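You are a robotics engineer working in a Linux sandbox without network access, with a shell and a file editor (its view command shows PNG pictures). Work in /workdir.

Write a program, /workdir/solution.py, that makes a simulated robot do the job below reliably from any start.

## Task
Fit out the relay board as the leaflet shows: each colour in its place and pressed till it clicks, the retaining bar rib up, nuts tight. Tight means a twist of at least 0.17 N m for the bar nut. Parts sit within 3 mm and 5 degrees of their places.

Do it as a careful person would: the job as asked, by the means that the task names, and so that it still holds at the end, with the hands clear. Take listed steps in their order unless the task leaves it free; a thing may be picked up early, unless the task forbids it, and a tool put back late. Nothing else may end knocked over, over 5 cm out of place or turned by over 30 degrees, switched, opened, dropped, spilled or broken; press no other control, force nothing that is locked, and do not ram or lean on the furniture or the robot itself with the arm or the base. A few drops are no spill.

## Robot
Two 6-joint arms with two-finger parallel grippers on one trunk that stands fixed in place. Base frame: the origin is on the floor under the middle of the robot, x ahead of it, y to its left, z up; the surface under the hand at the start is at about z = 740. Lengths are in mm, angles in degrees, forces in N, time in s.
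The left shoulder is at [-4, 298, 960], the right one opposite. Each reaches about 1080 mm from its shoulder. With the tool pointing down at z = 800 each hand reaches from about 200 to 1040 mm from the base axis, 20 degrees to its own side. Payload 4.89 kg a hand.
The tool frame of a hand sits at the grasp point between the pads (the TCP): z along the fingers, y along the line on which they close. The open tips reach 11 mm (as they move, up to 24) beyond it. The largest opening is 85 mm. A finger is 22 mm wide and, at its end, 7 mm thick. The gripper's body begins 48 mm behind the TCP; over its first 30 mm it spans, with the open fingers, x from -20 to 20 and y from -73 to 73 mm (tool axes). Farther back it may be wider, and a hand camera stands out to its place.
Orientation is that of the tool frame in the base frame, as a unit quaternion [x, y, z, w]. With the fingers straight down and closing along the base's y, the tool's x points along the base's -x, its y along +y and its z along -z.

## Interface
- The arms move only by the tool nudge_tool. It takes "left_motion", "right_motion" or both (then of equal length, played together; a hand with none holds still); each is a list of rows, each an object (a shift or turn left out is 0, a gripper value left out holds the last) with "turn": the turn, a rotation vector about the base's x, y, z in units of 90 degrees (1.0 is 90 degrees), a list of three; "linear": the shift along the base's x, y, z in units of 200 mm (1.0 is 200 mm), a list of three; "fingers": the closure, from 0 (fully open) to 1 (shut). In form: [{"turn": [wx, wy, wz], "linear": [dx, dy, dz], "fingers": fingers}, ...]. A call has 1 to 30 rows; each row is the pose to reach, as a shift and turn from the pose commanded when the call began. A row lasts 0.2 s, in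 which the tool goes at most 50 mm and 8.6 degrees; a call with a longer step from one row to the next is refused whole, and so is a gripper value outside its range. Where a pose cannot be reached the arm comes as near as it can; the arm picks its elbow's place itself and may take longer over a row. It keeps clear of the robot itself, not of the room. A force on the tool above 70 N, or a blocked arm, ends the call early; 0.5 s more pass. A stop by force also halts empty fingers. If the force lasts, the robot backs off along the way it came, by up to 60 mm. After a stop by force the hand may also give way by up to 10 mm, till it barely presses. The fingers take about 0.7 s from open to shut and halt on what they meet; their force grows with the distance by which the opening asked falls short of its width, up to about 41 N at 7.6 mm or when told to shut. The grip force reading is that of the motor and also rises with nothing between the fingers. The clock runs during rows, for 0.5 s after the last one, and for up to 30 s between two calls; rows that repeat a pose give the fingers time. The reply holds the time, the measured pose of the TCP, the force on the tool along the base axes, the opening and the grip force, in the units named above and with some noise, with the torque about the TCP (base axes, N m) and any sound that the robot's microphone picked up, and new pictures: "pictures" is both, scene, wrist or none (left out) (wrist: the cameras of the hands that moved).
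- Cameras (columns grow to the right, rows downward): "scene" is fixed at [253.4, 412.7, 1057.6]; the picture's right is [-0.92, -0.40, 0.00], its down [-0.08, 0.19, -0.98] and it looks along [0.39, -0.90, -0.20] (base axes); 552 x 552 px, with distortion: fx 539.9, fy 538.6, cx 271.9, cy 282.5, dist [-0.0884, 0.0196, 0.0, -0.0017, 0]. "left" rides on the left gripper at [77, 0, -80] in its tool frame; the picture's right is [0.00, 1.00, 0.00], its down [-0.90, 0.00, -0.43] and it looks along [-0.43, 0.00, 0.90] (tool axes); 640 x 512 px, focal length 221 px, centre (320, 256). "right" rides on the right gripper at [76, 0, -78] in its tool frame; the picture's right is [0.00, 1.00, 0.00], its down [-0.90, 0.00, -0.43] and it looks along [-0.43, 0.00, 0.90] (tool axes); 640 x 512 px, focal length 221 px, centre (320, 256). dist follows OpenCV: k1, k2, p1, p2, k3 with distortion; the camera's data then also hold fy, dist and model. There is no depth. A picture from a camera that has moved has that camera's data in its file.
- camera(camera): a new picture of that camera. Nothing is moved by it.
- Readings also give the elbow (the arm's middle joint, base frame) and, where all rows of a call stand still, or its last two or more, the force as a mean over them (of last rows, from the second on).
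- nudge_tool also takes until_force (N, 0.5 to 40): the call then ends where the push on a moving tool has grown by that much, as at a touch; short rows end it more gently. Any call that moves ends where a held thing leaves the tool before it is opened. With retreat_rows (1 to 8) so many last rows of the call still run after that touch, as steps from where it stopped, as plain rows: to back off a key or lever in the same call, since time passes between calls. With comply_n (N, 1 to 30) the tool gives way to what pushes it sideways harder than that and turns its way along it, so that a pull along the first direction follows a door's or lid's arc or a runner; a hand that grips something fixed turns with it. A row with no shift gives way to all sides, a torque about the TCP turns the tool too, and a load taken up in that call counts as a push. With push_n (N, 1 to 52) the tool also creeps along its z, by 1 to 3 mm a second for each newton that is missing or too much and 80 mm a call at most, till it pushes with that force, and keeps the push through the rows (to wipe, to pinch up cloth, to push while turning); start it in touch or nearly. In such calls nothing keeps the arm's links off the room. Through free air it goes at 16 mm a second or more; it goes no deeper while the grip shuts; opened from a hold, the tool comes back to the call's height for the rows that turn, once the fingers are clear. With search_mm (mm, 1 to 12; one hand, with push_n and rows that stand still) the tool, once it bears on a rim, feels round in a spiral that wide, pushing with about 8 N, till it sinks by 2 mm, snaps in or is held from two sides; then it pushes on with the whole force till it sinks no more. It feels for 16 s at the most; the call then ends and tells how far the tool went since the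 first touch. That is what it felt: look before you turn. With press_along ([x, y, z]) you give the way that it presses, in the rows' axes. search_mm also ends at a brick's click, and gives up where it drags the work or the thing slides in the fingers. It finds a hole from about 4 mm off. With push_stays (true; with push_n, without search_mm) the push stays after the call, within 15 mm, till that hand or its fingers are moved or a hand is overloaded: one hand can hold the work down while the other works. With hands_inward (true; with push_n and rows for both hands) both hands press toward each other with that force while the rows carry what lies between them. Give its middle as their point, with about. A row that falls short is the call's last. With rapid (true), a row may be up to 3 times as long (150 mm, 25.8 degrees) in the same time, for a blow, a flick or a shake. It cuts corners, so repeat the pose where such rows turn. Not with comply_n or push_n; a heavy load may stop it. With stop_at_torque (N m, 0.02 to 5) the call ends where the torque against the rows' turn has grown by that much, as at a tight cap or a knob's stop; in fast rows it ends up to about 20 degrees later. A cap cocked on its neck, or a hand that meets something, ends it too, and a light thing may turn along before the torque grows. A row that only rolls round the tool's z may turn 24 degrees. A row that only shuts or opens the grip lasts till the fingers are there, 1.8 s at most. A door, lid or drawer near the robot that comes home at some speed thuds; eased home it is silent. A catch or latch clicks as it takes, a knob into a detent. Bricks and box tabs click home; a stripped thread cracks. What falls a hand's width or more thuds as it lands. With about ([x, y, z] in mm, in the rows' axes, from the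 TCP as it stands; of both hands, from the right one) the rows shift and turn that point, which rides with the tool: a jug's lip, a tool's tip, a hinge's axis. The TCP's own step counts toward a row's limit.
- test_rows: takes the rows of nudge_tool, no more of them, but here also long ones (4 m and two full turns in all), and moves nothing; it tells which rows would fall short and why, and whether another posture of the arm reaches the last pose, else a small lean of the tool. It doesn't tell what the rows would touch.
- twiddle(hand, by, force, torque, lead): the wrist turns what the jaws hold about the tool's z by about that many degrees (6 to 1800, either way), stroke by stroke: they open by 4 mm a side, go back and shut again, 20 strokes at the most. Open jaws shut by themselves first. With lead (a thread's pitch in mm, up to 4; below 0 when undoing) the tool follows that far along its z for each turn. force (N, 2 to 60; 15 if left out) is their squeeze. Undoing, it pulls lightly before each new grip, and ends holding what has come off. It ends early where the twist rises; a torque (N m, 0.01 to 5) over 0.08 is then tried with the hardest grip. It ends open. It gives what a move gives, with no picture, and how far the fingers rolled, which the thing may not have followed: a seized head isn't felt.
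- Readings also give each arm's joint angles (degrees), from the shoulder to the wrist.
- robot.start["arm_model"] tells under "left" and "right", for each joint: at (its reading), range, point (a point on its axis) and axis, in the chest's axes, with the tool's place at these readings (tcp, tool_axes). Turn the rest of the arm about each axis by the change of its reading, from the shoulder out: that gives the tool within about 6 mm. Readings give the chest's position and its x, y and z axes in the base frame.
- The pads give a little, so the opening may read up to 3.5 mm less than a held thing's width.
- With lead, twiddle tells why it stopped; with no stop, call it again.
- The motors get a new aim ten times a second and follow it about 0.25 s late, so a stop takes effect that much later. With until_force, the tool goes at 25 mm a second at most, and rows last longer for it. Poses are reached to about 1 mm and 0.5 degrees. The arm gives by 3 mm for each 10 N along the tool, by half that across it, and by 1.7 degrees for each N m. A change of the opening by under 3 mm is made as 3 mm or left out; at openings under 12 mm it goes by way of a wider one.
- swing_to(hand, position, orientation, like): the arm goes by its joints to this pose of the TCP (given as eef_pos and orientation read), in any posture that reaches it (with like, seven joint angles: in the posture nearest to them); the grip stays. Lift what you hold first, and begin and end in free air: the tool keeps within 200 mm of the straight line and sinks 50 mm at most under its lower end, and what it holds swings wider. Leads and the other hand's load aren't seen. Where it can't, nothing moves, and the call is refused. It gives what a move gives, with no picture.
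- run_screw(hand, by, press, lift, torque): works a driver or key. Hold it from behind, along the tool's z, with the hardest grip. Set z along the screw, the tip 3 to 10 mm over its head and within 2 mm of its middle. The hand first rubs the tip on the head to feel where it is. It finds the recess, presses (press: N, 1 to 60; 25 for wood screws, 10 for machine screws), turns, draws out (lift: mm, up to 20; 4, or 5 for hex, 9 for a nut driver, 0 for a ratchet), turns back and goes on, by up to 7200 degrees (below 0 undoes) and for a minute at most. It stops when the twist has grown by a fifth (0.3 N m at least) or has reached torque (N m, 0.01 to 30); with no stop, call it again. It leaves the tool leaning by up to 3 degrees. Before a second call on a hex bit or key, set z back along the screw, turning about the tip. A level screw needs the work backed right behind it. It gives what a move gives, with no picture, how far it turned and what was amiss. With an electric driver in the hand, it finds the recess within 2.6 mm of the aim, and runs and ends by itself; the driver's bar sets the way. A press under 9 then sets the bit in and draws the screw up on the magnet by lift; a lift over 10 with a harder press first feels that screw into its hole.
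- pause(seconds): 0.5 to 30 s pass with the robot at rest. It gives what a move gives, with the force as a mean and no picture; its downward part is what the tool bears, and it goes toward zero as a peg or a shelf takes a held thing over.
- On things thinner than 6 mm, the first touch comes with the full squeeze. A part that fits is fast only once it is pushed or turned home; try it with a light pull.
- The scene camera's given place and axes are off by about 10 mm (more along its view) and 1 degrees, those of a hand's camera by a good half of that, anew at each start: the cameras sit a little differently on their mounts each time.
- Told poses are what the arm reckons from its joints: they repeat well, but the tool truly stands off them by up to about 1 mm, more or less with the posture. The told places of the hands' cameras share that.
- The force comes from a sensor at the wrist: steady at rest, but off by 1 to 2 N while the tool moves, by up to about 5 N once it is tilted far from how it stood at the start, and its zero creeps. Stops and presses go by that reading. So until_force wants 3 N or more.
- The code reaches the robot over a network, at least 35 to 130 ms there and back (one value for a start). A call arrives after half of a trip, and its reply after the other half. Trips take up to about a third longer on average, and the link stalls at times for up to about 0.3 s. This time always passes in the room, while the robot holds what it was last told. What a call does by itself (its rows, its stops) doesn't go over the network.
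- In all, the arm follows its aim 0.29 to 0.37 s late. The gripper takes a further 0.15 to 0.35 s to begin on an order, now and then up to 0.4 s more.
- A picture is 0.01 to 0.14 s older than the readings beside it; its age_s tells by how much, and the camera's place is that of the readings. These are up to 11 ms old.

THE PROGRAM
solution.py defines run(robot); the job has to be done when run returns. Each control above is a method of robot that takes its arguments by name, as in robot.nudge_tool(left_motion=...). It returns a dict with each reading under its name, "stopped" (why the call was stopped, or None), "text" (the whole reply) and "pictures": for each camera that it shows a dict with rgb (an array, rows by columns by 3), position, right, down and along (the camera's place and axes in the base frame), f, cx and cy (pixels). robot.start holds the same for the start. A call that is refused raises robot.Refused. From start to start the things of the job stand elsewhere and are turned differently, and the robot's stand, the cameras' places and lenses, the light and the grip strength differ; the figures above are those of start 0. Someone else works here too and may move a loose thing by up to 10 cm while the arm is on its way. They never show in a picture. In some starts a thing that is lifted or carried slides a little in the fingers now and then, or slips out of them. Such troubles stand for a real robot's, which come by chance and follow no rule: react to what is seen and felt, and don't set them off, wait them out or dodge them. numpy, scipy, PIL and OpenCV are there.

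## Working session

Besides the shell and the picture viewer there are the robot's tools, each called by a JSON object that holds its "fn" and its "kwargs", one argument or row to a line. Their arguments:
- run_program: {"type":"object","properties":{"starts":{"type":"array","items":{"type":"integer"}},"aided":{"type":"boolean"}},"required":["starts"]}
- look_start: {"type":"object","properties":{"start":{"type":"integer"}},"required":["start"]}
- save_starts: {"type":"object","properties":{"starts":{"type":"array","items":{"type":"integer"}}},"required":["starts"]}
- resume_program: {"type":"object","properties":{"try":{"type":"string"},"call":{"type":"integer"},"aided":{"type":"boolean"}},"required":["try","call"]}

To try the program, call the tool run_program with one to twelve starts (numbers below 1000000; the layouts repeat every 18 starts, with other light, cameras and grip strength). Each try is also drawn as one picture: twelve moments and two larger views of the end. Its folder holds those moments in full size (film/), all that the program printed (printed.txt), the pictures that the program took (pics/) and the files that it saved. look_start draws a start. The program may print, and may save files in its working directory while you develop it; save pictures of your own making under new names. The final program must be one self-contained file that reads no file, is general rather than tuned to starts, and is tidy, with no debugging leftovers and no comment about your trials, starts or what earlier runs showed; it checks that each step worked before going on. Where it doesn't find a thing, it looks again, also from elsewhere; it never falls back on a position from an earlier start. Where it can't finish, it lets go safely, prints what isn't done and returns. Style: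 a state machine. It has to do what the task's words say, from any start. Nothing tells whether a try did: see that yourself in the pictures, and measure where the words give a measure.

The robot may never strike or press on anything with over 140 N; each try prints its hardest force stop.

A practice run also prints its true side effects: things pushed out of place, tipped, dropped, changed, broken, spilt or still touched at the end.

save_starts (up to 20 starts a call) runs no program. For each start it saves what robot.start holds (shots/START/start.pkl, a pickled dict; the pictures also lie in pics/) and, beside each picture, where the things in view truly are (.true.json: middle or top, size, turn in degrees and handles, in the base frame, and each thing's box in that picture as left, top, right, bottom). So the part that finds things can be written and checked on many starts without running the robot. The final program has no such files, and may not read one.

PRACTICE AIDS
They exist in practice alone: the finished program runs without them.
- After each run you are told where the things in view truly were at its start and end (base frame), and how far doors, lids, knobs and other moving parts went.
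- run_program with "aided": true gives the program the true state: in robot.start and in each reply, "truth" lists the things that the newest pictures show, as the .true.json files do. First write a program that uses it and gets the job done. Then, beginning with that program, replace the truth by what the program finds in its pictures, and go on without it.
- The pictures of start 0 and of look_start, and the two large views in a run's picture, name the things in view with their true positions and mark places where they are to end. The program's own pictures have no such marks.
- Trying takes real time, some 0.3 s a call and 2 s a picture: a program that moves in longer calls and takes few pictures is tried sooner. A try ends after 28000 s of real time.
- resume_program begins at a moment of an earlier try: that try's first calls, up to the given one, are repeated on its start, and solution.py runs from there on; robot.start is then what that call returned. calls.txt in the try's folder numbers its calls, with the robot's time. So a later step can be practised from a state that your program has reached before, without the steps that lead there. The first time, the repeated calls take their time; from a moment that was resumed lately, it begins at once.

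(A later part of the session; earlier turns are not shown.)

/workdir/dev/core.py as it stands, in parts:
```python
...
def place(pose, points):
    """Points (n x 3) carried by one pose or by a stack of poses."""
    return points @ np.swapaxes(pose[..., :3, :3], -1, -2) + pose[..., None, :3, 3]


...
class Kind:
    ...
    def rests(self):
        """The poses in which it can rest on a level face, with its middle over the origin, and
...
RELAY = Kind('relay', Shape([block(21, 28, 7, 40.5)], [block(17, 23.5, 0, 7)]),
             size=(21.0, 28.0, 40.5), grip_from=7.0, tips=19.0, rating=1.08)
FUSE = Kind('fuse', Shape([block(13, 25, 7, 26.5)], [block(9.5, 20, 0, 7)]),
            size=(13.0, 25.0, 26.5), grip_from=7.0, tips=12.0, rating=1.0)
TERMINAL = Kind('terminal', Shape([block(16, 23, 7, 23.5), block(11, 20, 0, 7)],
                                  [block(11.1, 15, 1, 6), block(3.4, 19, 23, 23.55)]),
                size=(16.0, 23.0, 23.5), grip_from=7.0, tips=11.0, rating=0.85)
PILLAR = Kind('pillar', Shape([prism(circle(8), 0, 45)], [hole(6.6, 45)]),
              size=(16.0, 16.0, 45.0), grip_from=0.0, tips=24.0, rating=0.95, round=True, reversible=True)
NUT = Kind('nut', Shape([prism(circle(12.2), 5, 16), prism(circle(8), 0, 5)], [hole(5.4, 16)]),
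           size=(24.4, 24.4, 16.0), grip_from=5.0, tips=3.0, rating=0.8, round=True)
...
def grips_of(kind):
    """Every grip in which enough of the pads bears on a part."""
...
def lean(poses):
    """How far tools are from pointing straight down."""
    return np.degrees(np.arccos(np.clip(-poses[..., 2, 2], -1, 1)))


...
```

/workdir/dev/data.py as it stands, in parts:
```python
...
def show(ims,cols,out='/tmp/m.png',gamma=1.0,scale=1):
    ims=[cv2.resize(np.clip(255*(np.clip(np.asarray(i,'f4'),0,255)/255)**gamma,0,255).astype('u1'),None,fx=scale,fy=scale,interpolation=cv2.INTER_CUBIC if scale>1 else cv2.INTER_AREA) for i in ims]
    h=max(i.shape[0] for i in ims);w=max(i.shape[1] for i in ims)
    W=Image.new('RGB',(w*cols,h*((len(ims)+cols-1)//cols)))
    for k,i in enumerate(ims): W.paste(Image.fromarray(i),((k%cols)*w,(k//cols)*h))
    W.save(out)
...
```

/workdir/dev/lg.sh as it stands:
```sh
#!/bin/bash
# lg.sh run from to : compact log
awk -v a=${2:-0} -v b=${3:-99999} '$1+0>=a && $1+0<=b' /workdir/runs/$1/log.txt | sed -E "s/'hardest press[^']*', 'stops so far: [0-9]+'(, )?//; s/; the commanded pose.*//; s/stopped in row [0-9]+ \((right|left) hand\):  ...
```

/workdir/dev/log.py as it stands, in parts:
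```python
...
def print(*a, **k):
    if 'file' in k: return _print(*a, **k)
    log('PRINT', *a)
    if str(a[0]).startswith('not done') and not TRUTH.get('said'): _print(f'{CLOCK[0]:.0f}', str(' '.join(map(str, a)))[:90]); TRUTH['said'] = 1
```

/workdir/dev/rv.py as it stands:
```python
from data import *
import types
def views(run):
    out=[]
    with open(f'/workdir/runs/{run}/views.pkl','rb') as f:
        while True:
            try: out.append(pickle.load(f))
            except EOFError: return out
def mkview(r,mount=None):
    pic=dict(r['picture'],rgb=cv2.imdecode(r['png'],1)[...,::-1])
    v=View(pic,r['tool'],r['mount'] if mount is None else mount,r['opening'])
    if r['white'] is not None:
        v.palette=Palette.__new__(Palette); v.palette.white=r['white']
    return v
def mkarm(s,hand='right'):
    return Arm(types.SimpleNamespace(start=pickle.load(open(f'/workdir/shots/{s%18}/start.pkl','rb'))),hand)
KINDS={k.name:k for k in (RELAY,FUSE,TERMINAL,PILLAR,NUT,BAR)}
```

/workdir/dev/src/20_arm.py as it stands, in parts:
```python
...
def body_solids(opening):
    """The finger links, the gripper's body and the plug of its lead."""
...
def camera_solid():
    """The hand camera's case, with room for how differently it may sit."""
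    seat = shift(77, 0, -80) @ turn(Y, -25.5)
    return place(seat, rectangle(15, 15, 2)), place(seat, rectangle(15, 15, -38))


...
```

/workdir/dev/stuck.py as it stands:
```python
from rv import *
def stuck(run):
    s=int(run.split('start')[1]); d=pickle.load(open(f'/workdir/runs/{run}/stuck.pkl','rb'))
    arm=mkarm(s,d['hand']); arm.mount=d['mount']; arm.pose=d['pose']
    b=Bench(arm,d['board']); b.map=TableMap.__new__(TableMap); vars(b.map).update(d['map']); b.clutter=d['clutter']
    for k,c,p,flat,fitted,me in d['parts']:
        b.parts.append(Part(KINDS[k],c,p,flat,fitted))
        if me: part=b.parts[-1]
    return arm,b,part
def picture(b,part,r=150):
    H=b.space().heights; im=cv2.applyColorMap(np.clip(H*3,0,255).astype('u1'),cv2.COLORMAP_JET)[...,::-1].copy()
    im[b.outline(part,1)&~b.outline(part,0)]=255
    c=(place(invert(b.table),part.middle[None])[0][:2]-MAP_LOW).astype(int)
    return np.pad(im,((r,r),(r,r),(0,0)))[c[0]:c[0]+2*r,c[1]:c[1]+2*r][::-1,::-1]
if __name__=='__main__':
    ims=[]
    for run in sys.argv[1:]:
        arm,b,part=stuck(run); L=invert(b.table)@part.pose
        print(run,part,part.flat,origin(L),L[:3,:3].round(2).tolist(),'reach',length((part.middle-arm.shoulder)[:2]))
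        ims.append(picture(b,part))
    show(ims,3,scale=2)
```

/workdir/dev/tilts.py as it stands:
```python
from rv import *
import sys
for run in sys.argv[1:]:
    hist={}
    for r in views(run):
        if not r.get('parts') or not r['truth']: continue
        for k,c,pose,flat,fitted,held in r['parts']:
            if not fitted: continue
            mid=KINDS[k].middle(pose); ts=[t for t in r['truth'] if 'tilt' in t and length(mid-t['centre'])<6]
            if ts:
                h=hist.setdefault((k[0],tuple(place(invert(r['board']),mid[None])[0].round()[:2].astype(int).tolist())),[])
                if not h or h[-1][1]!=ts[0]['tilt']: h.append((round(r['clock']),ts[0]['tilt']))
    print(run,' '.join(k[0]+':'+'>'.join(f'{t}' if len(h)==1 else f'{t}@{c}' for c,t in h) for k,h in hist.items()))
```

{"fn": "run_program", "kwargs": {
  "starts": [200,204,199,201,207,209,210,211],
  "aided": true
}}

```text
start 200: the program ran to its end; ended at 2084 s after 595 calls; force stops 0; side effects: none; picture: runs/025_start200/film.png
truly, at the start (base frame, mm): retaining bar middle [704.0, 194.0, 761.0], turned -45.0 degrees; pillar middle [1029.0, 190.0, 762.0], turned 47.0 degrees; pillar middle [1019.0, 272.0, 762.0], turned -21.0 degrees; orange relay middle [921.0, 355.0, 750.0], turned 135.0 degrees; blue relay middle [848.0, 421.0, 750.0], turned 84.0 degrees; blue relay middle [540.0, 332.0, 750.0], turned -160.0 degrees; orange relay middle [641.0, 168.0, 750.0], turned 84.0 degrees; red fuse plug middle [691.0, 480.0, 746.0], turned 122.0 degrees; yellow fuse plug middle [623.0, 373.0, 746.0], turned -3.0 degrees; brown fuse plug middle [637.0, 615.0, 746.0], turned -177.0 degrees; green terminal block middle [664.0, 416.0, 748.0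], turned -2.0 degrees; green terminal block middle [781.0, 51.0, 748.0], turned 86.0 degrees; grey terminal block middle [880.0, 148.0, 748.0], turned 95.0 degrees; green terminal block middle [1054.0, 227.0, 748.0], turned -60.0 degrees; bar nut middle [996.0, 109.0, 748.0], turned 64.0 degrees; bar nut middle [739.0, 94.0, 748.0], turned 51.0 degrees
truly, at the end (base frame, mm): retaining bar middle [836.0, 327.0, 806.0], turned -45.0 degrees; pillar middle [913.0, 250.0, 776.0], turned 0.0 degrees; pillar middle [760.0, 404.0, 776.0], turned 22.0 degrees; orange relay middle [785.0, 378.0, 774.0], turned -45.0 degrees; blue relay middle [819.0, 344.0, 774.0], turned -45.0 degrees; blue relay middle [853.0, 310.0, 774.0], turned -46.0 degrees; orange relay middle [887.0, 276.0, 775.0], turned 135.0 degrees; red fuse plug middle [764.0, 332.0, 767.0], turned 135.0 degrees; yellow fuse plug middle [803.0, 293.0, 767.0], turned 135.0 degrees; brown fuse plug middle [841.0, 255.0, 767.0], turned 135.0 degrees; green terminal block middle [717.0, 318.0, 766.0], turned -46.0 degrees; green terminal block middle [754.0, 281.0, 766.0], turned -45.0 degrees; grey terminal block middle [791.0, 245.0, 766.0], turned -45.0 degrees; green terminal block middle [827.0, 208.0, 766.0], turned -45.0 degrees; bar nut middle [912.0, 250.0, 812.0], turned 32.0 degrees; bar nut middle [759.0, 403.0, 812.0], turned 90.0 degrees

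start 204: the program ran to its end; ended at 2098 s after 559 calls; force stops 0; side effects: none; picture: runs/025_start204/film.png
truly, at the start (base frame, mm): retaining bar middle [513.0, -391.0, 753.0], turned -92.0 degrees; pillar middle [818.0, -235.0, 762.0], turned 48.0 degrees; pillar middle [727.0, -538.0, 762.0], turned 154.0 degrees; orange relay middle [504.0, -155.0, 750.0], turned -81.0 degrees; blue relay middle [786.0, -368.0, 750.0], turned -27.0 degrees; blue relay middle [551.0, -66.0, 750.0], turned 28.0 degrees; orange relay middle [745.0, -143.0, 750.0], turned -164.0 degrees; red fuse plug middle [659.0, -137.0, 746.0], turned 28.0 degrees; yellow fuse plug middle [742.0, -38.0, 746.0], turned 129.0 degrees; brown fuse plug middle [562.0, -136.0, 746.0], turned -54.0 degrees; green terminal block middle [790.0, -431.0, 748.0], turned -45.0 degrees; green terminal block middle [647.0, -612.0, 748.0], turned 170.0 degrees; grey terminal block middle [719.0, -579.0, 748.0], turned -84.0 degrees; green terminal block middle [580.0, -490.0, 748.0], turned 138.0 degrees; bar nut middle [821.0, -186.0, 748.0], turned -164.0 degrees; bar nut middle [583.0, -387.0, 748.0], turned -107.0 degrees
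truly, at the end (base frame, mm): retaining bar middle [722.0, -309.0, 806.0], turned -90.0 degrees; pillar middle [721.0, -202.0, 776.0], turned 47.0 degrees; pillar middle [722.0, -418.0, 776.0], turned 168.0 degrees; orange relay middle [722.0, -382.0, 774.0], turned -90.0 degrees; blue relay middle [722.0, -286.0, 774.0], turned 90.0 degrees; blue relay middle [722.0, -334.0, 774.0], turned -90.0 degrees; orange relay middle [722.0, -239.0, 775.0], turned -90.0 degrees; red fuse plug middle [675.0, -255.0, 767.0], turned -90.0 degrees; yellow fuse plug middle [675.0, -310.0, 767.0], turned -90.0 degrees; brown fuse plug middle [675.0, -365.0, 767.0], turned -91.0 degrees; green terminal block middle [632.0, -232.0, 766.0], turned -90.0 degrees; green terminal block middle [632.0, -388.0, 766.0], turned -90.0 degrees; grey terminal block middle [632.0, -336.0, 766.0], turned 90.0 degrees; green terminal block middle [632.0, -284.0, 766.0], turned 90.0 degrees; bar nut middle [722.0, -202.0, 812.0], turned -114.0 degrees; bar nut middle [722.0, -418.0, 812.0], turned -155.0 degrees

start 199: the program ran to its end; ended at 1857 s after 513 calls; force stops 0; side effects: none; picture: runs/025_start199/film.png
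truly, at the start (base frame, mm): retaining bar middle [577.0, -500.0, 758.0], turned 132.0 degrees; pillar middle [499.0, -713.0, 762.0], turned -132.0 degrees; pillar middle [462.0, -662.0, 762.0], turned -103.0 degrees; orange relay middle [739.0, -264.0, 750.0], turned -3.0 degrees; blue relay middle [729.0, -325.0, 750.0], turned 108.0 degrees; blue relay middle [618.0, -174.0, 750.0], turned 80.0 degrees; orange relay middle [539.0, -97.0, 750.0], turned -11.0 degrees; red fuse plug middle [754.0, -463.0, 746.0], turned 61.0 degrees; yellow fuse plug middle [441.0, -141.0, 746.0], turned -107.0 degrees; brown fuse plug middle [720.0, -150.0, 746.0], turned -10.0 degrees; green terminal block middle [441.0, -569.0, 748.0], turned 39.0 degrees; green terminal block middle [539.0, -688.0, 748.0], turned -90.0 degrees; grey terminal block middle [665.0, -651.0, 748.0], turned 135.0 degrees; green terminal block middle [428.0, -470.0, 748.0], turned 98.0 degrees; bar nut middle [720.0, -729.0, 748.0], turned 164.0 degrees; bar nut middle [737.0, -655.0, 748.0], turned -83.0 degrees
truly, at the end (base frame, mm): retaining bar middle [672.0, -360.0, 806.0], turned -90.0 degrees; pillar middle [672.0, -469.0, 776.0], turned -87.0 degrees; pillar middle [672.0, -252.0, 776.0], turned -51.0 degrees; orange relay middle [672.0, -432.0, 774.0], turned -90.0 degrees; blue relay middle [672.0, -384.0, 774.0], turned -90.0 degrees; blue relay middle [672.0, -336.0, 774.0], turned -90.0 degrees; orange relay middle [672.0, -289.0, 775.0], turned -90.0 degrees; red fuse plug middle [625.0, -305.0, 767.0], turned -90.0 degrees; yellow fuse plug middle [625.0, -360.0, 767.0], turned -90.0 degrees; brown fuse plug middle [625.0, -415.0, 767.0], turned -90.0 degrees; green terminal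 block middle [582.0, -334.0, 766.0], turned -90.0 degrees; green terminal block middle [582.0, -438.0, 766.0], turned -90.0 degrees; grey terminal block middle [582.0, -386.0, 766.0], turned -90.0 degrees; green terminal block middle [582.0, -282.0, 766.0], turned -90.0 degrees; bar nut middle [672.0, -468.0, 812.0], turned 178.0 degrees; bar nut middle [672.0, -252.0, 812.0], turned 168.0 degrees

start 201: the program ran to its end; ended at 1701 s after 475 calls; force stops 0; side effects: none; picture: runs/025_start201/film.png
truly, at the start (base frame, mm): retaining bar middle [448.0, -393.0, 747.0], turned 83.0 degrees; pillar middle [534.0, -227.0, 762.0], turned 150.0 degrees; pillar middle [504.0, -576.0, 762.0], turned 132.0 degrees; orange relay middle [569.0, -104.0, 750.0], turned 39.0 degrees; blue relay middle [742.0, -333.0, 750.0], turned -159.0 degrees; blue relay middle [715.0, -144.0, 750.0], turned -106.0 degrees; orange relay middle [614.0, 22.0, 750.0], turned 165.0 degrees; red fuse plug middle [642.0, -42.0, 746.0], turned -125.0 degrees; yellow fuse plug middle [529.0, -395.0, 746.0], turned 172.0 degrees; brown fuse plug middle [776.0, -268.0, 746.0], turned 2.0 degrees; green terminal block middle [635.0, -495.0, 748.0], turned 156.0 degrees; green terminal block middle [634.0, -600.0, 748.0], turned 0.0 degrees; grey terminal block middle [650.0, -553.0, 748.0], turned -13.0 degrees; green terminal block middle [727.0, -434.0, 748.0], turned -141.0 degrees; bar nut middle [705.0, -583.0, 748.0], turned -79.0 degrees; bar nut middle [783.0, -422.0, 748.0], turned 171.0 degrees
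truly, at the end (base frame, mm): retaining bar middle [672.0, -311.0, 806.0], turned 90.0 degrees; pillar middle [672.0, -202.0, 776.0], turned 150.0 degrees; pillar middle [672.0, -418.0, 776.0], turned 161.0 degrees; orange relay middle [672.0, -238.0, 775.0], turned -90.0 degrees; blue relay middle [672.0, -334.0, 774.0], turned 90.0 degrees; blue relay middle [672.0, -286.0, 774.0], turned 90.0 degrees; orange relay middle [672.0, -382.0, 774.0], turned -90.0 degrees; red fuse plug middle [625.0, -255.0, 767.0], turned -90.0 degrees; yellow fuse plug middle [625.0, -310.0, 767.0], turned -90.0 degrees; brown fuse plug middle [625.0, -365.0, 767.0], turned -90.0 degrees; green terminal block middle [582.0, -232.0, 766.0], turned -90.0 degrees; green terminal block middle [582.0, -388.0, 766.0], turned -90.0 degrees; grey terminal block middle [582.0, -336.0, 766.0], turned -90.0 degrees; green terminal block middle [582.0, -284.0, 766.0], turned -90.0 degrees; bar nut middle [672.0, -418.0, 812.0], turned -115.0 degrees; bar nut middle [672.0, -202.0, 812.0], turned 171.0 degrees

start 207: the program ran to its end; ended at 2398 s after 567 calls; force stops 0; side effects: none; picture: runs/025_start207/film.png
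truly, at the start (base frame, mm): retaining bar middle [598.0, -454.0, 753.0], turned -2.0 degrees; pillar middle [791.0, -601.0, 762.0], turned -160.0 degrees; pillar middle [763.0, -285.0, 762.0], turned 17.0 degrees; orange relay middle [855.0, -18.0, 750.0], turned 4.0 degrees; blue relay middle [670.0, -9.0, 750.0], turned 28.0 degrees; blue relay middle [703.0, -81.0, 750.0], turned 158.0 degrees; orange relay middle [528.0, -297.0, 750.0], turned -115.0 degrees; red fuse plug middle [575.0, -71.0, 746.0], turned -128.0 degrees; yellow fuse plug middle [576.0, 12.0, 746.0], turned 115.0 degrees; brown fuse plug middle [509.0, -8.0, 746.0], turned 72.0 degrees; green terminal block middle [638.0, -538.0, 748.0], turned -96.0 degrees; green terminal block middle [547.0, -687.0, 748.0], turned 70.0 degrees; grey terminal block middle [484.0, -116.0, 748.0], turned -36.0 degrees; green terminal block middle [474.0, -546.0, 748.0], turned -55.0 degrees; bar nut middle [747.0, -513.0, 748.0], turned 160.0 degrees; bar nut middle [757.0, -558.0, 748.0], turned 93.0 degrees
truly, at the end (base frame, mm): retaining bar middle [671.0, -310.0, 806.0], turned 90.0 degrees; pillar middle [672.0, -419.0, 776.0], turned -143.0 degrees; pillar middle [672.0, -203.0, 776.0], turned 32.0 degrees; orange relay middle [672.0, -239.0, 775.0], turned -90.0 degrees; blue relay middle [672.0, -334.0, 774.0], turned 90.0 degrees; blue relay middle [672.0, -286.0, 774.0], turned -90.0 degrees; orange relay middle [672.0, -382.0, 774.0], turned -90.0 degrees; red fuse plug middle [625.0, -255.0, 767.0], turned -90.0 degrees; yellow fuse plug middle [625.0, -310.0, 767.0], turned 90.0 degrees; brown fuse plug middle [625.0, -365.0, 767.0], turned -90.0 degrees; green terminal block middle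 [582.0, -232.0, 766.0], turned -90.0 degrees; green terminal block middle [582.0, -388.0, 766.0], turned -90.0 degrees; grey terminal block middle [582.0, -336.0, 766.0], turned -90.0 degrees; green terminal block middle [582.0, -284.0, 766.0], turned -90.0 degrees; bar nut middle [672.0, -202.0, 812.0], turned 73.0 degrees; bar nut middle [672.0, -418.0, 812.0], turned -146.0 degrees

start 209: the program ran to its end; ended at 1653 s after 458 calls; force stops 0; side effects: none; picture: runs/025_start209/film.png
truly, at the start (base frame, mm): retaining bar middle [497.0, -244.0, 759.0], turned 39.0 degrees; pillar middle [511.0, -591.0, 762.0], turned -66.0 degrees; pillar middle [721.0, -386.0, 762.0], turned 141.0 degrees; orange relay middle [822.0, -12.0, 750.0], turned 10.0 degrees; blue relay middle [707.0, -65.0, 750.0], turned 144.0 degrees; blue relay middle [546.0, -43.0, 750.0], turned 16.0 degrees; orange relay middle [648.0, -155.0, 750.0], turned -58.0 degrees; red fuse plug middle [775.0, -388.0, 746.0], turned -111.0 degrees; yellow fuse plug middle [444.0, -95.0, 746.0], turned 43.0 degrees; brown fuse plug middle [469.0, -23.0, 746.0], turned -5.0 degrees; green terminal block middle [579.0, -621.0, 748.0], turned 56.0 degrees; green terminal block middle [582.0, -459.0, 748.0], turned 20.0 degrees; grey terminal block middle [455.0, -423.0, 748.0], turned -133.0 degrees; green terminal block middle [710.0, -528.0, 748.0], turned -177.0 degrees; bar nut middle [642.0, -563.0, 748.0], turned 61.0 degrees; bar nut middle [517.0, -489.0, 748.0], turned -83.0 degrees
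truly, at the end (base frame, mm): retaining bar middle [672.0, -311.0, 806.0], turned 90.0 degrees; pillar middle [672.0, -419.0, 776.0], turned -33.0 degrees; pillar middle [672.0, -203.0, 776.0], turned 156.0 degrees; orange relay middle [672.0, -382.0, 775.0], turned 90.0 degrees; blue relay middle [672.0, -334.0, 774.0], turned -90.0 degrees; blue relay middle [672.0, -286.0, 774.0], turned -90.0 degrees; orange relay middle [672.0, -239.0, 775.0], turned 90.0 degrees; red fuse plug middle [625.0, -255.0, 767.0], turned -90.0 degrees; yellow fuse plug middle [625.0, -310.0, 767.0], turned -90.0 degrees; brown fuse plug middle [625.0, -365.0, 767.0], turned -90.0 degrees; green terminal block middle [582.0, -388.0, 766.0], turned -90.0 degrees; green terminal block middle [582.0, -232.0, 766.0], turned -90.0 degrees; grey terminal block middle [582.0, -336.0, 766.0], turned -90.0 degrees; green terminal block middle [582.0, -284.0, 766.0], turned -90.0 degrees; bar nut middle [672.0, -418.0, 812.0], turned 17.0 degrees; bar nut middle [672.0, -202.0, 812.0], turned 2.0 degrees

start 210: the program ran to its end; ended at 2901 s after 524 calls; force stops 0; side effects: none; picture: runs/025_start210/film.png
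truly, at the start (base frame, mm): retaining bar middle [485.0, -310.0, 761.0], turned -90.0 degrees; pillar middle [618.0, -607.0, 762.0], turned 156.0 degrees; pillar middle [732.0, -368.0, 762.0], turned 68.0 degrees; orange relay middle [732.0, -311.0, 750.0], turned -61.0 degrees; blue relay middle [519.0, -74.0, 750.0], turned 91.0 degrees; blue relay middle [438.0, -87.0, 750.0], turned 86.0 degrees; orange relay middle [703.0, -83.0, 750.0], turned 168.0 degrees; red fuse plug middle [612.0, -98.0, 746.0], turned 78.0 degrees; yellow fuse plug middle [434.0, -274.0, 746.0], turned -158.0 degrees; brown fuse plug middle [512.0, 7.0, 746.0], turned -165.0 degrees; green terminal block middle [564.0, -490.0, 748.0], turned -123.0 degrees; green terminal block middle [805.0, -465.0, 748.0], turned -80.0 degrees; grey terminal block middle [433.0, -227.0, 748.0], turned -88.0 degrees; green terminal block middle [502.0, -588.0, 748.0], turned 178.0 degrees; bar nut middle [554.0, -157.0, 748.0], turned -78.0 degrees; bar nut middle [655.0, -498.0, 748.0], turned -123.0 degrees
truly, at the end (base frame, mm): retaining bar middle [672.0, -310.0, 806.0], turned -90.0 degrees; pillar middle [672.0, -418.0, 776.0], turned 173.0 degrees; pillar middle [672.0, -202.0, 776.0], turned 83.0 degrees; orange relay middle [672.0, -381.0, 775.0], turned 89.0 degrees; blue relay middle [672.0, -286.0, 774.0], turned -90.0 degrees; blue relay middle [672.0, -334.0, 774.0], turned -90.0 degrees; orange relay middle [672.0, -239.0, 775.0], turned -90.0 degrees; red fuse plug middle [625.0, -255.0, 767.0], turned -89.0 degrees; yellow fuse plug middle [625.0, -310.0, 767.0], turned -90.0 degrees; brown fuse plug middle [625.0, -365.0, 767.0], turned -90.0 degrees; green terminal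 block middle [582.0, -232.0, 766.0], turned -90.0 degrees; green terminal block middle [582.0, -284.0, 766.0], turned -91.0 degrees; grey terminal block middle [582.0, -336.0, 766.0], turned -90.0 degrees; green terminal block middle [582.0, -388.0, 766.0], turned -90.0 degrees; bar nut middle [672.0, -202.0, 812.0], turned -25.0 degrees; bar nut middle [672.0, -418.0, 812.0], turned -116.0 degrees

start 211: the program ran to its end; ended at 1609 s after 463 calls; force stops 0; side effects: none; picture: runs/025_start211/film.png
truly, at the start (base frame, mm): retaining bar middle [585.0, -310.0, 761.0], turned -90.0 degrees; pillar middle [525.0, -371.0, 762.0], turned 88.0 degrees; pillar middle [701.0, -560.0, 762.0], turned -176.0 degrees; orange relay middle [771.0, -143.0, 750.0], turned 163.0 degrees; blue relay middle [611.0, -49.0, 750.0], turned 64.0 degrees; blue relay middle [611.0, -127.0, 750.0], turned 119.0 degrees; orange relay middle [525.0, -155.0, 750.0], turned -152.0 degrees; red fuse plug middle [570.0, -477.0, 746.0], turned 158.0 degrees; yellow fuse plug middle [790.0, -80.0, 746.0], turned 13.0 degrees; brown fuse plug middle [722.0, -19.0, 746.0], turned 65.0 degrees; green terminal block middle [646.0, -543.0, 748.0], turned 62.0 degrees; green terminal block middle [624.0, -481.0, 748.0], turned 23.0 degrees; grey terminal block middle [873.0, -237.0, 748.0], turned 11.0 degrees; green terminal block middle [637.0, -202.0, 748.0], turned 78.0 degrees; bar nut middle [590.0, -532.0, 748.0], turned -23.0 degrees; bar nut middle [635.0, -396.0, 748.0], turned -17.0 degrees
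truly, at the end (base frame, mm): retaining bar middle [585.0, -310.0, 761.0], turned -90.0 degrees; pillar middle [525.0, -371.0, 762.0], turned 88.0 degrees; pillar middle [701.0, -560.0, 762.0], turned -176.0 degrees; orange relay middle [772.0, -238.0, 774.0], turned 90.0 degrees; blue relay middle [772.0, -334.0, 774.0], turned -90.0 degrees; blue relay middle [772.0, -286.0, 774.0], turned -90.0 degrees; orange relay middle [772.0, -382.0, 774.0], turned 90.0 degrees; red fuse plug middle [725.0, -255.0, 767.0], turned -90.0 degrees; yellow fuse plug middle [725.0, -310.0, 767.0], turned -90.0 degrees; brown fuse plug middle [725.0, -365.0, 767.0], turned -89.0 degrees; green terminal block middle [646.0, -546.0, 748.0], turned 64.0 degrees; green terminal block middle [682.0, -284.0, 766.0], turned 90.0 degrees; grey terminal block middle [721.0, -76.0, 752.0], turned 116.0 degrees; green terminal block middle [682.0, -232.0, 766.0], turned -90.0 degrees; bar nut middle [589.0, -533.0, 748.0], turned -22.0 degrees; bar nut middle [635.0, -396.0, 748.0], turned -17.0 degrees
1609 not done: grey terminal in X3
```

```bash
cd /workdir; for r in runs/025_*; do echo "== $r studies $(grep -ac "^ *[0-9.]* study" $r/log.txt) leant $(grep -ac leant $r/log.txt)"; grep -a "RAISED" $r/log.txt | sed -E 's/a move was stopped: stopped in row//' | cut -c1-110 | head -12; done; dev/py dev/tilts.py $(ls runs | grep 025_)
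```

```text
== runs/025_start199 studies 6 leant 0
  275.3 study RAISED Trouble('the blue relay is not where it seemed to be') call 77
== runs/025_start200 studies 10 leant 0
  495.8 carry RAISED Trouble(' 16 (left hand): the held thing left the tool; the comman call 169
  828.5 carry RAISED Trouble(' 20 (left hand): the held thing left the tool; the comman call 273
 1341.4 carry RAISED Trouble(' 12 (left hand): the held thing left the tool; the comman call 446
== runs/025_start201 studies 1 leant 0
== runs/025_start204 studies 11 leant 0
  148.6 set_down RAISED Trouble(' 7 (right hand): the held thing left the tool; the comman call 38
  718.8 take RAISED Trouble(' 6 (right hand): the held thing left the tool; the comman call 225
 1149.1 carry RAISED Trouble(' 9 (right hand): the held thing left the tool; the comman call 367
 1334.3 carry RAISED Trouble(' 16 (right hand): the held thing left the tool; the comma call 424
 1616.3 study RAISED Trouble('the metal bar is not where it seemed to be') call 509
== runs/025_start207 studies 10 leant 0
  376.8 carry RAISED Trouble(' 9 (right hand): the held thing left the tool; the comman call 113
 1223.2 carry RAISED Trouble(' 23 (right hand): the held thing left the tool; the comma call 398
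 2164.0 tighten RAISED Trouble('the black nut on the right stud did not seat') call 541
== runs/025_start209 studies 2 leant 0
== runs/025_start210 studies 4 leant 0
 1833.9 tighten RAISED Trouble('the black nut on the right stud did not seat') call 448
 2252.9 tighten RAISED Trouble('the black nut on the right stud did not seat') call 473
 2669.1 tighten RAISED Trouble('the black nut on the right stud did not seat') call 498
== runs/025_start211 studies 20 leant 0
  316.4 study RAISED Trouble('the blue relay is not where it seemed to be') call 99
  925.2 carry RAISED Trouble(' 4 (right hand): the held thing left the tool; the comman call 304
 1111.2 carry RAISED Trouble(' 14 (right hand): the held thing left the tool; the comma call 363
 1143.5 make_room RAISED Trouble('there is no way to take the grey terminal') call 371
 1177.3 make_room RAISED Trouble('there is no way to take the grey terminal') call 378
 1211.6 make_room RAISED Trouble('there is no way to take the grey terminal') call 385
 1246.0 make_room RAISED Trouble('there is no way to take the grey terminal') call 392
 1279.7 make_room RAISED Trouble('there is no way to take the grey terminal') call 399
 1317.3 make_room RAISED Trouble('there is no way to take the grey terminal') call 406
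 1353.0 make_room RAISED Trouble('there is no way to take the grey terminal') call 413
 1386.9 make_room RAISED Trouble('there is no way to take the grey terminal') call 420
 1420.9 make_room RAISED Trouble('there is no way to take the grey terminal') call 427
025_start199 r:0@256>3@1286 r:0 r:0 r:0 f:1 f:1 f:0 t:0 t:0 t:0 t:0 p:0 p:0 b:0 n:0 n:0
025_start200 r:0 r:0 r:0 r:0@476>1@1619 f:0 f:0 f:0 t:0 t:0 t:0 t:0 p:0 p:0 b:0 n:0 n:0
025_start201 r:0@176>1@1226 r:0 r:0 r:0 f:0 f:0 f:1 t:0 t:0 t:0 t:0 p:0 p:0 b:0 n:0 n:0
025_start204 r:0@284>3@1568 r:0 r:0 r:0 f:0 f:0 f:1 t:0 t:0 t:0 t:0 p:0 p:0 b:0 n:0 n:0
025_start207 r:0@219>2@1440 r:0 r:0 r:0 f:0 f:0 f:0 t:0 t:0 t:0 t:0 p:0 p:0 b:0 n:0 n:0
025_start209 r:0@226>3@1158 r:0 r:0 r:0@475>2@1198 f:0 f:0 f:0 t:0 t:0 t:0 t:0 p:0 p:0 b:0 n:0 n:0
025_start210 r:0@231>1@1122 r:0 r:0 r:0@500>3@1187 f:0 f:0 f:1 t:0 t:0 t:0 t:0 p:0 p:0 b:0 n:0 n:0
025_start211 r:0 r:0 r:0 r:0 f:0 f:0 f:1 t:0 t:0
```

```bash
cd /workdir; dev/lg.sh 025_start211 1030 1400 | head -60
```

```text
 1030.7 set_down flat False #335
 1045.0 fit_flat green terminal v68 1.21 at [-100.3 219.8 11.8] z-row [0.0, 0.0, 1.0] err [-0.2 0.3 -0.2]
 1045.0 fit_freely green terminal v68 1.20 at [-100 219.5 12.2] z-row [-0.05, 0.01, 1.0] err [0.1 0 0.2]
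 1045.0 study flat True #338
 1045.0 choose green terminal at [-100 220 12] up 1.0 w23 gap8 lean 0>0 FINAL #338
 1050.2 refine approach terminal v71 1.27 shift [0 0.2 0] turn [0 0 0.3] err [-0.2 0.5 -0.2]
 1066.9  plug_in off [-0.7 0.7 7.5] turn 0.5 op 22.7 ["TOUCH
 1073.1  plug_in off [-0.6 0.8 4] turn 0.8 op 22.7 ['went: [0.2, 0.5, -1.4]', 'SANK
 1077.6  plug_in off [-0.5 0.5 -0.5] turn 0.2 op 22.7 ['heard: snap', "TOUCH
 1080.9 plug_in [681.7 -283.4 835.4] op 32.0 #351
 1088.1  press_home off [0.5 0.1 12.8] turn 0.1 op 0.0 ["TOUCH
 1090.7  press_home off [0.3 0.3 12.6] turn 0.2 op 0.0 ["TOUCH
 1092.0 press_home [682.6 -284.5 836] op 0.0 #356
 1093.3 refine check terminal v72 1.17 shift [-1.4 0.7 0] turn [0 0 0] err [-0.6 0.2 -0.2]
 1093.3 check TILT green terminal 0 [754.0, 778.0] #357
 1093.3 tick_off [682.6 -284.5 835.9] op 0.0 #357
 1093.3 choose grey terminal at [142 73 8] up 0.0 w23 gap5 lean 25>65 to [20 280] up 1 #357
 1098.4 refine approach terminal v73 0.89 shift [0.4 -0.9 0] turn [0 0 0.7] err [-0.7 -0.9 0]
 1111.2  carry off [70.4 -98.7 60.9] turn 91.4 op 0.0 ['the held thing left the tool
 1111.2 carry RAISED Trouble('a move was stopped: the held thing left the tool; the comma call 363
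 1127.4 find_stray grey terminal v74 0.98 at [-9.5 235 12] z-row [-0.02, 0.01, -1.0] err [-0.4 0.6 0]
 1143.5 fit_flat grey terminal v77 1.10 at [-9.4 234.9 11.8] z-row [0.0, 0.0, -1.0] err [-0.3 0.4 -0.2]
 1143.5 fit_freely grey terminal v77 1.10 at [-9.5 234.9 12.1] z-row [0.01, 0.02, -1.0] err [-0.4 0.5 0.1]
 1143.5 study flat True #371
 1143.5 make_room RAISED Trouble('there is no way to take the grey terminal') call 371
 1161.5 find_stray grey terminal v80 1.10 at [-9.7 235.2 12.5] z-row [0.02, 0.04, -1.0] err [-0.6 0.8 0.5]
 1177.3 fit_flat grey terminal v83 1.08 at [-9.7 234.9 11.8] z-row [0.0, 0.0, -1.0] err [-0.6 0.5 -0.2]
 1177.3 fit_freely grey terminal v83 1.08 at [-9.7 235 12.1] z-row [0.01, 0.03, -1.0] err [-0.6 0.5 0.2]
 1177.3 study flat True #378
 1177.3 make_room RAISED Trouble('there is no way to take the grey terminal') call 378
 1195.4 find_stray grey terminal v86 1.08 at [-9.7 234.9 12.5] z-row [0.01, 0.05, -1.0] err [-0.6 0.5 0.5]
 1211.6 fit_flat grey terminal v89 1.11 at [-9.6 234.9 11.8] z-row [0.0, 0.0, -1.0] err [-0.4 0.4 -0.2]
 1211.6 fit_freely grey terminal v89 1.11 at [-9.5 234.9 12] z-row [0.01, 0.02, -1.0] err [-0.4 0.5 0]
 1211.6 study flat True #385
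 1211.6 make_room RAISED Trouble('there is no way to take the grey terminal') call 385
 1229.9 find_stray grey terminal v92 1.10 at [-9.8 234.9 12.1] z-row [0.02, 0.02, -1.0] err [-0.6 0.4 0.2]
 1246.0 fit_flat grey terminal v95 1.09 at [-9.5 234.8 11.8] z-row [0.0, 0.0, -1.0] err [-0.4 0.3 -0.2]
 1246.0 fit_freely grey terminal v95 1.09 at [-9.5 234.8 12] z-row [0.01, 0.02, -1.0] err [-0.4 0.4 0.1]
 1246.0 study flat True #392
 1246.0 make_room RAISED Trouble('there is no way to take the grey terminal') call 392
 1264.0 find_stray grey terminal v98 1.09 at [-9.6 234.8 12.1] z-row [0.01, 0.03, -1.0] err [-0.5 0.3 0.2]
 1279.7 fit_flat grey terminal v101 1.10 at [-9.5 234.7 11.8] z-row [0.0, 0.0, -1.0] err [-0.4 0.3 -0.2]
 1279.7 fit_freely grey terminal v101 1.10 at [-9.5 234.7 12] z-row [0.01, 0.01, -1.0] err [-0.3 0.3 0.1]
 1279.7 study flat True #399
 1279.7 make_room RAISED Trouble('there is no way to take the grey terminal') call 399
 1298.7 find_stray grey terminal v104 1.08 at [-9.7 234.8 12.5] z-row [0.01, 0.05, -1.0] err [-0.6 0.4 0.5]
 1317.3 fit_flat grey terminal v107 1.11 at [-9.6 234.9 11.8] z-row [0.0, 0.0, -1.0] err [-0.5 0.4 -0.2]
 1317.3 fit_freely grey terminal v107 1.11 at [-9.6 234.9 12] z-row [0.01, 0.01, -1.0] err [-0.5 0.4 0]
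 1317.3 study flat True #406
 1317.3 make_room RAISED Trouble('there is no way to take the grey terminal') call 406
 1337.2 find_stray grey terminal v110 1.09 at [-9.6 235 12.2] z-row [0.01, 0.03, -1.0] err [-0.5 0.6 0.2]
 1353.0 fit_flat grey terminal v113 1.11 at [-9.4 234.9 11.8] z-row [0.0, 0.0, -1.0] err [-0.3 0.5 -0.2]
 1353.0 fit_freely grey terminal v113 1.10 at [-9.5 234.9 12.1] z-row [0.01, 0.02, -1.0] err [-0.3 0.5 0.1]
 1353.0 study flat True #413
 1353.0 make_room RAISED Trouble('there is no way to take the grey terminal') call 413
 1371.0 find_stray grey terminal v116 1.08 at [-9.7 234.9 12.2] z-row [0.01, 0.03, -1.0] err [-0.5 0.5 0.2]
 1386.9 fit_flat grey terminal v119 1.08 at [-9.4 235 11.8] z-row [0.0, 0.0, -1.0] err [-0.3 0.5 -0.2]
 1386.9 fit_freely grey terminal v119 1.07 at [-9.4 235 12] z-row [0.01, 0.02, -1.0] err [-0.2 0.6 0]
 1386.9 study flat True #420
 1386.9 make_room RAISED Trouble('there is no way to take the grey terminal') call 420
```

```bash
cd /workdir; dev/lg.sh 025_start210 1440 2300 | grep -av "refine\|fit_\|tick" | head -50; cat > /tmp/a.py <<'E'
from rv import *
for run in ('025_start199','025_start209'):
  last=None
  for r in views(run):
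    if not r.get('parts') or not r['truth']: continue
    ts=[t for t in r['truth'] if t['name']=='orange relay' and abs(t['centre'][1]+288*(run[-1:]=='9' and '199' in run)+238*('209' in run))<5]
    if ts and r['clock']>900 and r['clock']<1400: print(run[-3:],r['n'],r['clock'],r['state'],r['step'],ts[0]['centre'],ts[0]['tilt'],ts[0]['yaw'])
E
dev/py /tmp/a.py | awk 'NR%1==0' | head -40
```

```text
 1444.3  tighten off [-0.1 0.7 -1.2] turn 19.0 op 37.4 ['fingers rolled: 237.0', 'strokes: 4', 'stopped: the twist at the wrist rose to the torque ask
 1447.5 tighten [671.4 -202.6 875.9] op 37.4 #432
 1448.9 check TILT black nut 0 [804.0, 820.0] #433
 1448.9 choose black nut at [25 -187 8] up 1.0 w24 gap8 lean 0>0 FINAL #433
 1470.3  start_nut off [0.6 0.3 12.4] turn 0.3 op 23.8 ["TOUCH
 1475.6  start_nut off [-2 1 5.8] turn 0.2 op 23.0 ['went: [-2.4, 0.8, -6.4]', 'SANK
 1475.6 start_nut [669.8 -418.2 835] op 23.0 #442
 1542.2  tighten off [-0.8 0.3 4.6] turn 149.1 op 35.3 ['fingers rolled: 1050.0', 'strokes: 7']
 1605.7  tighten off [-1.3 0.6 4] turn 148.5 op 35.3 ['fingers rolled: 900.0', 'strokes: 6']
 1641.8  tighten off [-1.3 0.7 3.7] turn 17.1 op 35.3 ['fingers rolled: 231.0', 'strokes: 4', 'stopped: the twist at the wrist rose to the torque aske
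 1711.1  tighten off [-0.7 0.7 5.7] turn 156.4 op 35.3 ['fingers rolled: -860.0', 'strokes: 6']
 1773.7  tighten off [-0.4 0.7 6.9] turn 156.4 op 35.3 ['fingers rolled: -720.0', 'strokes: 5']
 1833.9  tighten off [-0.8 1.1 15.3] turn 156.1 op 23.0 ['fingers rolled: -720.0', 'strokes: 5', 'stopped: it has come off its thread and is still hel
 1833.9 tighten RAISED Trouble('the black nut on the right stud did not seat') call 448
 1836.5 put_aside black nut at [24 -187 8] up 1.0 w24 gap8 lean 0>0 to [40 -200] up 1 #450
 1846.8  set_down off [0.1 0.1 4.1] turn 0.2 op 23.0 ["TOUCH
 1850.3 set_down flat False #455
 1865.5 study flat True #458
 1865.5 choose black nut at [40 -200 8] up 1.0 w24 gap8 lean 0>0 FINAL #458
 1888.9  start_nut off [-0.2 -0.2 12.2] turn 0.2 op 22.7 ["TOUCH
 1894.2  start_nut off [-1.5 1.1 5.6] turn 0.2 op 22.7 ['went: [-1.8, 1.2, -6.3]', 'SANK
 1894.2 start_nut [670.4 -418.2 834.8] op 22.7 #467
 1960.5  tighten off [-0.5 0.8 4.9] turn 149.9 op 35.3 ['fingers rolled: 1050.0', 'strokes: 7']
 2023.9  tighten off [-0.7 0.7 3.2] turn 149.6 op 35.3 ['fingers rolled: 900.0', 'strokes: 6']
 2059.3  tighten off [-0.8 0.9 3.3] turn 11.3 op 35.3 ['fingers rolled: 238.0', 'strokes: 4', 'stopped: the twist at the wrist rose to the torque aske
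 2128.0  tighten off [-0.8 1.2 6.1] turn 150.9 op 35.3 ['fingers rolled: -860.0', 'strokes: 6']
 2206.2  tighten off [-0.4 0.7 9.5] turn 150.6 op 35.3 ['fingers rolled: -900.0', 'strokes: 6']
 2252.9  tighten off [-0.5 0.4 16.3] turn 150.4 op 23.0 ['fingers rolled: -540.0', 'strokes: 4', 'stopped: it has come off its thread and is still hel
 2252.9 tighten RAISED Trouble('the black nut on the right stud did not seat') call 473
 2255.5 put_aside black nut at [40 -199 8] up 1.0 w24 gap8 lean 0>0 to [40 -200] up 1 #475
 2264.5  set_down off [0.2 0.1 5.6] turn 0.3 op 23.0 ["TOUCH
 2268.1 set_down flat False #480
 2283.8 study flat True #483
 2283.8 choose black nut at [40 -200 8] up 1.0 w24 gap8 lean 0>0 FINAL #483
199 61 935.0 check ('terminal', 'green') [672.0, -288.0, 774.0] 0 -90.0
199 62 939.3 approach ('terminal', 'green') [672.0, -288.0, 774.0] 0 -90.0
199 63 972.5 approach ('terminal', 'green') [672.0, -288.0, 774.0] 0 -90.0
199 64 1000.2 approach ('terminal', 'green') [672.0, -288.0, 774.0] 0 -90.0
199 65 1056.1 check ('terminal', 'green') [672.0, -288.0, 774.0] 0 -90.0
199 66 1062.3 approach ('terminal', 'grey') [672.0, -288.0, 774.0] 0 -90.0
199 67 1093.0 approach ('terminal', 'grey') [672.0, -288.0, 774.0] 0 -90.0
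199 68 1148.3 check ('terminal', 'grey') [672.0, -288.0, 774.0] 0 -90.0
199 69 1152.2 approach ('terminal', 'green') [672.0, -288.0, 774.0] 0 -90.0
199 70 1177.2 approach ('terminal', 'green') [672.0, -288.0, 774.0] 0 -90.0
199 71 1204.2 approach ('terminal', 'green') [672.0, -288.0, 774.0] 0 -90.0
199 72 1247.9 check ('terminal', 'green') [672.0, -288.0, 774.0] 0 -90.0
199 73 1251.2 approach ('pillar', 'white') [672.0, -288.0, 774.0] 0 -90.0
199 74 1286.0 check ('pillar', 'white') [672.0, -289.0, 775.0] 3 -90.0
199 75 1293.0 approach ('pillar', 'white') [672.0, -289.0, 775.0] 3 -90.0
199 76 1318.2 approach ('pillar', 'white') [672.0, -289.0, 775.0] 3 -90.0
199 77 1351.3 check ('pillar', 'white') [672.0, -289.0, 775.0] 3 -90.0
199 78 1353.9 study ('bar', 'metal') [672.0, -289.0, 775.0] 3 -90.0
199 79 1358.2 study ('bar', 'metal') [672.0, -289.0, 775.0] 3 -90.0
199 80 1364.6 study ('bar', 'metal') [672.0, -289.0, 775.0] 3 -90.0
199 81 1370.4 approach ('bar', 'metal') [672.0, -289.0, 775.0] 3 -90.0
209 48 920.9 check ('terminal', 'green') [672.0, -238.0, 774.0] 0 90.0
209 49 924.7 approach ('terminal', 'grey') [672.0, -238.0, 774.0] 0 90.0
209 50 953.8 approach ('terminal', 'grey') [672.0, -238.0, 774.0] 0 90.0
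209 51 1001.4 check ('terminal', 'grey') [672.0, -238.0, 774.0] 0 90.0
209 52 1005.7 approach ('terminal', 'green') [672.0, -238.0, 774.0] 0 90.0
209 53 1038.3 approach ('terminal', 'green') [672.0, -238.0, 774.0] 0 90.0
209 54 1068.6 approach ('terminal', 'green') [672.0, -238.0, 774.0] 0 90.0
209 55 1125.2 check ('terminal', 'green') [672.0, -238.0, 774.0] 0 90.0
209 56 1128.3 approach ('pillar', 'white') [672.0, -238.0, 774.0] 0 90.0
209 57 1158.0 check ('pillar', 'white') [672.0, -239.0, 775.0] 3 90.0
209 58 1162.9 approach ('pillar', 'white') [672.0, -239.0, 775.0] 3 90.0
209 59 1197.6 check ('pillar', 'white') [672.0, -239.0, 775.0] 3 90.0
209 60 1201.0 study ('bar', 'metal') [672.0, -239.0, 775.0] 3 90.0
209 61 1205.2 study ('bar', 'metal') [672.0, -239.0, 775.0] 3 90.0
209 62 1211.6 study ('bar', 'metal') [672.0, -239.0, 775.0] 3 90.0
209 63 1217.6 approach ('bar', 'metal') [672.0, -239.0, 775.0] 3 90.0
209 64 1255.3 check ('bar', 'metal') [672.0, -239.0, 775.0] 3 90.0
209 65 1258.6 approach ('nut', 'black') [672.0, -239.0, 775.0] 3 90.0
```

```bash
cd /workdir; for r in runs/02[25]_*; do echo -n "${r:14}: "; grep -a " \. \(tighten\|start_nut\) off" $r/log.txt | grep -av "rolled: -" | grep -a "rolled\|went" | sed -E "s/.*off \[ *([-0-9.]+) +([-0-9.]+) +([-0-9.]+) *\].* op ([0-9.]+) \['fingers rolled: ([0-9]+).*/\3@\5/; s/.*off \[ *([-0-9.]+) +([-0-9.]+) +([-0-9.]+) *\].* op ([0-9.]+).*/| \3(\4)/" | tr '\n' ' '; echo; done
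```

```text
180: 2.5@1050 0.6@900 0.1@240 | 5.7(24.8) 1.9@1050 -1.@900 -2.@240 
182: 
184: | 5.8(23.7) 3.5@1040 0.3@900 -0.5@242 | 5.6(23.9) 3.9@1050 1.2@900 0.9@203 
185: | 5.4(24.8) 4.3@1050 1.1@900 -0.2@201 | 4.8(24.0) 2.@1050 -0.4@900 -1.7@239 
186: 
187: 3.@1040 0.6@900 -0.8@241 | 5.5(23.2) 3.7@1050 0.6@900 0.8@243 
188: | 6.3(24.8) 3.4@1040 1.1@900 0.2@233 | 5.(24.1) 2.9@1050 1.4@900 1.@232 
190: | 5.6(24.1) 3.@1050 -0.7@900 -1.@234 | 6.2(24.1) 2.5@1050 0.6@900 -1.4@234 
199: | 6.3(23.0) 3.7@1050 1.6@900 1.1@240 | 5.9(25.0) 4.8@1050 2.@900 1.2@239 
200: | 5.8(23.2) 3.3@1060 0.6@900 0.5@245 | 6.2(23.2) 3.9@1050 1.8@900 2.3@243 
201: | 4.5(22.7) 2.1@1040 -0.4@900 -1.6@241 | 6.(23.2) 3.4@1050 1.7@900 1.4@241 
204: | 5.8(24.8) 2.4@1040 -0.@900 -0.1@261 | 5.8(23.7) 3.7@1050 0.7@900 0.8@229 
207: | 5.7(24.8) 3.5@1060 1.2@900 1.@226 | 6.2(24.8) 5.@1050 3.8@900 3.5@238 | 5.7(24.8) 4.6@1050 2.7@900 2.2@238 
209: | 6.1(23.2) 3.4@1040 1.@900 -1.3@238 | 6.1(23.2) 4.3@1050 1.2@900 0.6@238 
210: | 5.8(24.8) 3.4@1040 0.6@900 -1.2@237 | 5.8(23.0) 4.6@1050 4.@900 3.7@231 | 5.6(22.7) 4.9@1050 3.2@900 3.3@238 | 5.8(23.0) 4.@1050 2.8@900 2.7@231 | 6.2(23.0) 4.2@1050 3.1@900 2.4@238 
211: 
```

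```bash
cd /workdir; cat > /tmp/a.py <<'E'
from stuck import *
arm,b,part=stuck('025_start211')
show([picture(b,part)],1,scale=2)
for kind in (RELAY,FUSE,TERMINAL,NUT,PILLAR):
  grips=grips_of(kind)
  body = np.vstack([np.vstack(solid) for solid in body_solids(0) + [camera_solid()]])
  for i,(src,_) in enumerate(kind.rests):
    for j in (0,1):
        rest=kind.rests[j][0]
        leans, able = [], abs((rest @ grips.poses)[:, 2, 1]) < 0.1
        for over in (src,rest):
            tools=over@grips.poses; leans.append(lean(tools))
            able &= ((place(over, grips.tips)[..., 2].min(1) > 2.2) & (leans[-1] < 72) & ((tools[:, 2, :3] @ body.T).min(1) + tools[:, 2, 3] > 6.5))
        L=np.array(leans)[:,able]
        print(kind.name,i,'>',j,able.sum(),sorted(set(map(tuple,L.T.round().astype(int).tolist())))[:8] if i!=j else '')
E
dev/py /tmp/a.py
```

```text
relay 0 > 0 19788 
relay 0 > 1 772 [(25, 65), (30, 60), (35, 55), (40, 50), (45, 45), (50, 40), (55, 35), (60, 30)]
relay 1 > 0 772 [(20, 70), (25, 65), (30, 60), (35, 55), (40, 50), (45, 45), (50, 40), (55, 35)]
relay 1 > 1 5748 
relay 2 > 0 1408 [(20, 70), (25, 65), (30, 60), (35, 55), (40, 50), (45, 45), (50, 40), (55, 35)]
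relay 2 > 1 204 [(25, 65), (30, 60), (35, 55), (40, 50), (45, 45), (50, 40), (55, 35), (60, 30)]
relay 3 > 0 0 []
relay 3 > 1 574 [(25, 65), (30, 60), (35, 55), (40, 50), (45, 45), (50, 40), (55, 35), (60, 30)]
fuse 0 > 0 9764 
fuse 0 > 1 57 [(25, 65), (30, 60), (35, 55), (40, 50), (45, 45), (50, 40), (55, 35), (60, 30)]
fuse 1 > 0 57 [(25, 65), (30, 60), (35, 55), (40, 50), (45, 45), (50, 40), (55, 35), (60, 30)]
fuse 1 > 1 1388 
fuse 2 > 0 510 [(20, 70), (25, 65), (30, 60), (35, 55), (40, 50), (45, 45), (50, 40), (55, 35)]
fuse 2 > 1 14 [(25, 65), (30, 60), (35, 55), (40, 50), (45, 45), (50, 40), (60, 30), (65, 25)]
fuse 3 > 0 0 []
fuse 3 > 1 2 [(30, 60), (40, 50)]
terminal 0 > 0 7958 
terminal 0 > 1 94 [(25, 65), (30, 60), (35, 55), (40, 50), (45, 45), (50, 40), (55, 35), (60, 30)]
terminal 1 > 0 94 [(25, 65), (30, 60), (35, 55), (40, 50), (45, 45), (50, 40), (55, 35), (60, 30)]
terminal 1 > 1 2510 
terminal 2 > 0 301 [(20, 70), (25, 65), (30, 60), (35, 55), (40, 50), (45, 45), (50, 40), (55, 35)]
terminal 2 > 1 30 [(25, 65), (30, 60), (35, 55), (40, 50), (45, 45), (50, 40), (55, 35), (60, 30)]
terminal 3 > 0 0 []
terminal 3 > 1 7 [(25, 65), (30, 60), (35, 55), (55, 35), (60, 30), (65, 25)]
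nut 0 > 0 24000 
nut 0 > 1 63 [(25, 65), (30, 60), (35, 55), (40, 50), (45, 45), (50, 40), (55, 35), (60, 30)]
nut 1 > 0 77 [(25, 65), (29, 65), (30, 60), (35, 55), (40, 50), (45, 45), (50, 40), (55, 35)]
nut 1 > 1 2371 
nut 2 > 0 0 []
nut 2 > 1 3 [(60, 30), (65, 25)]
pillar 0 > 0 89496 
pillar 0 > 1 54 [(25, 65), (30, 60), (35, 55), (40, 50), (45, 45), (50, 40), (55, 35), (60, 30)]
pillar 1 > 0 54 [(20, 70), (25, 65), (30, 60), (35, 55), (40, 50), (45, 45), (50, 40), (55, 35)]
pillar 1 > 1 606 
```

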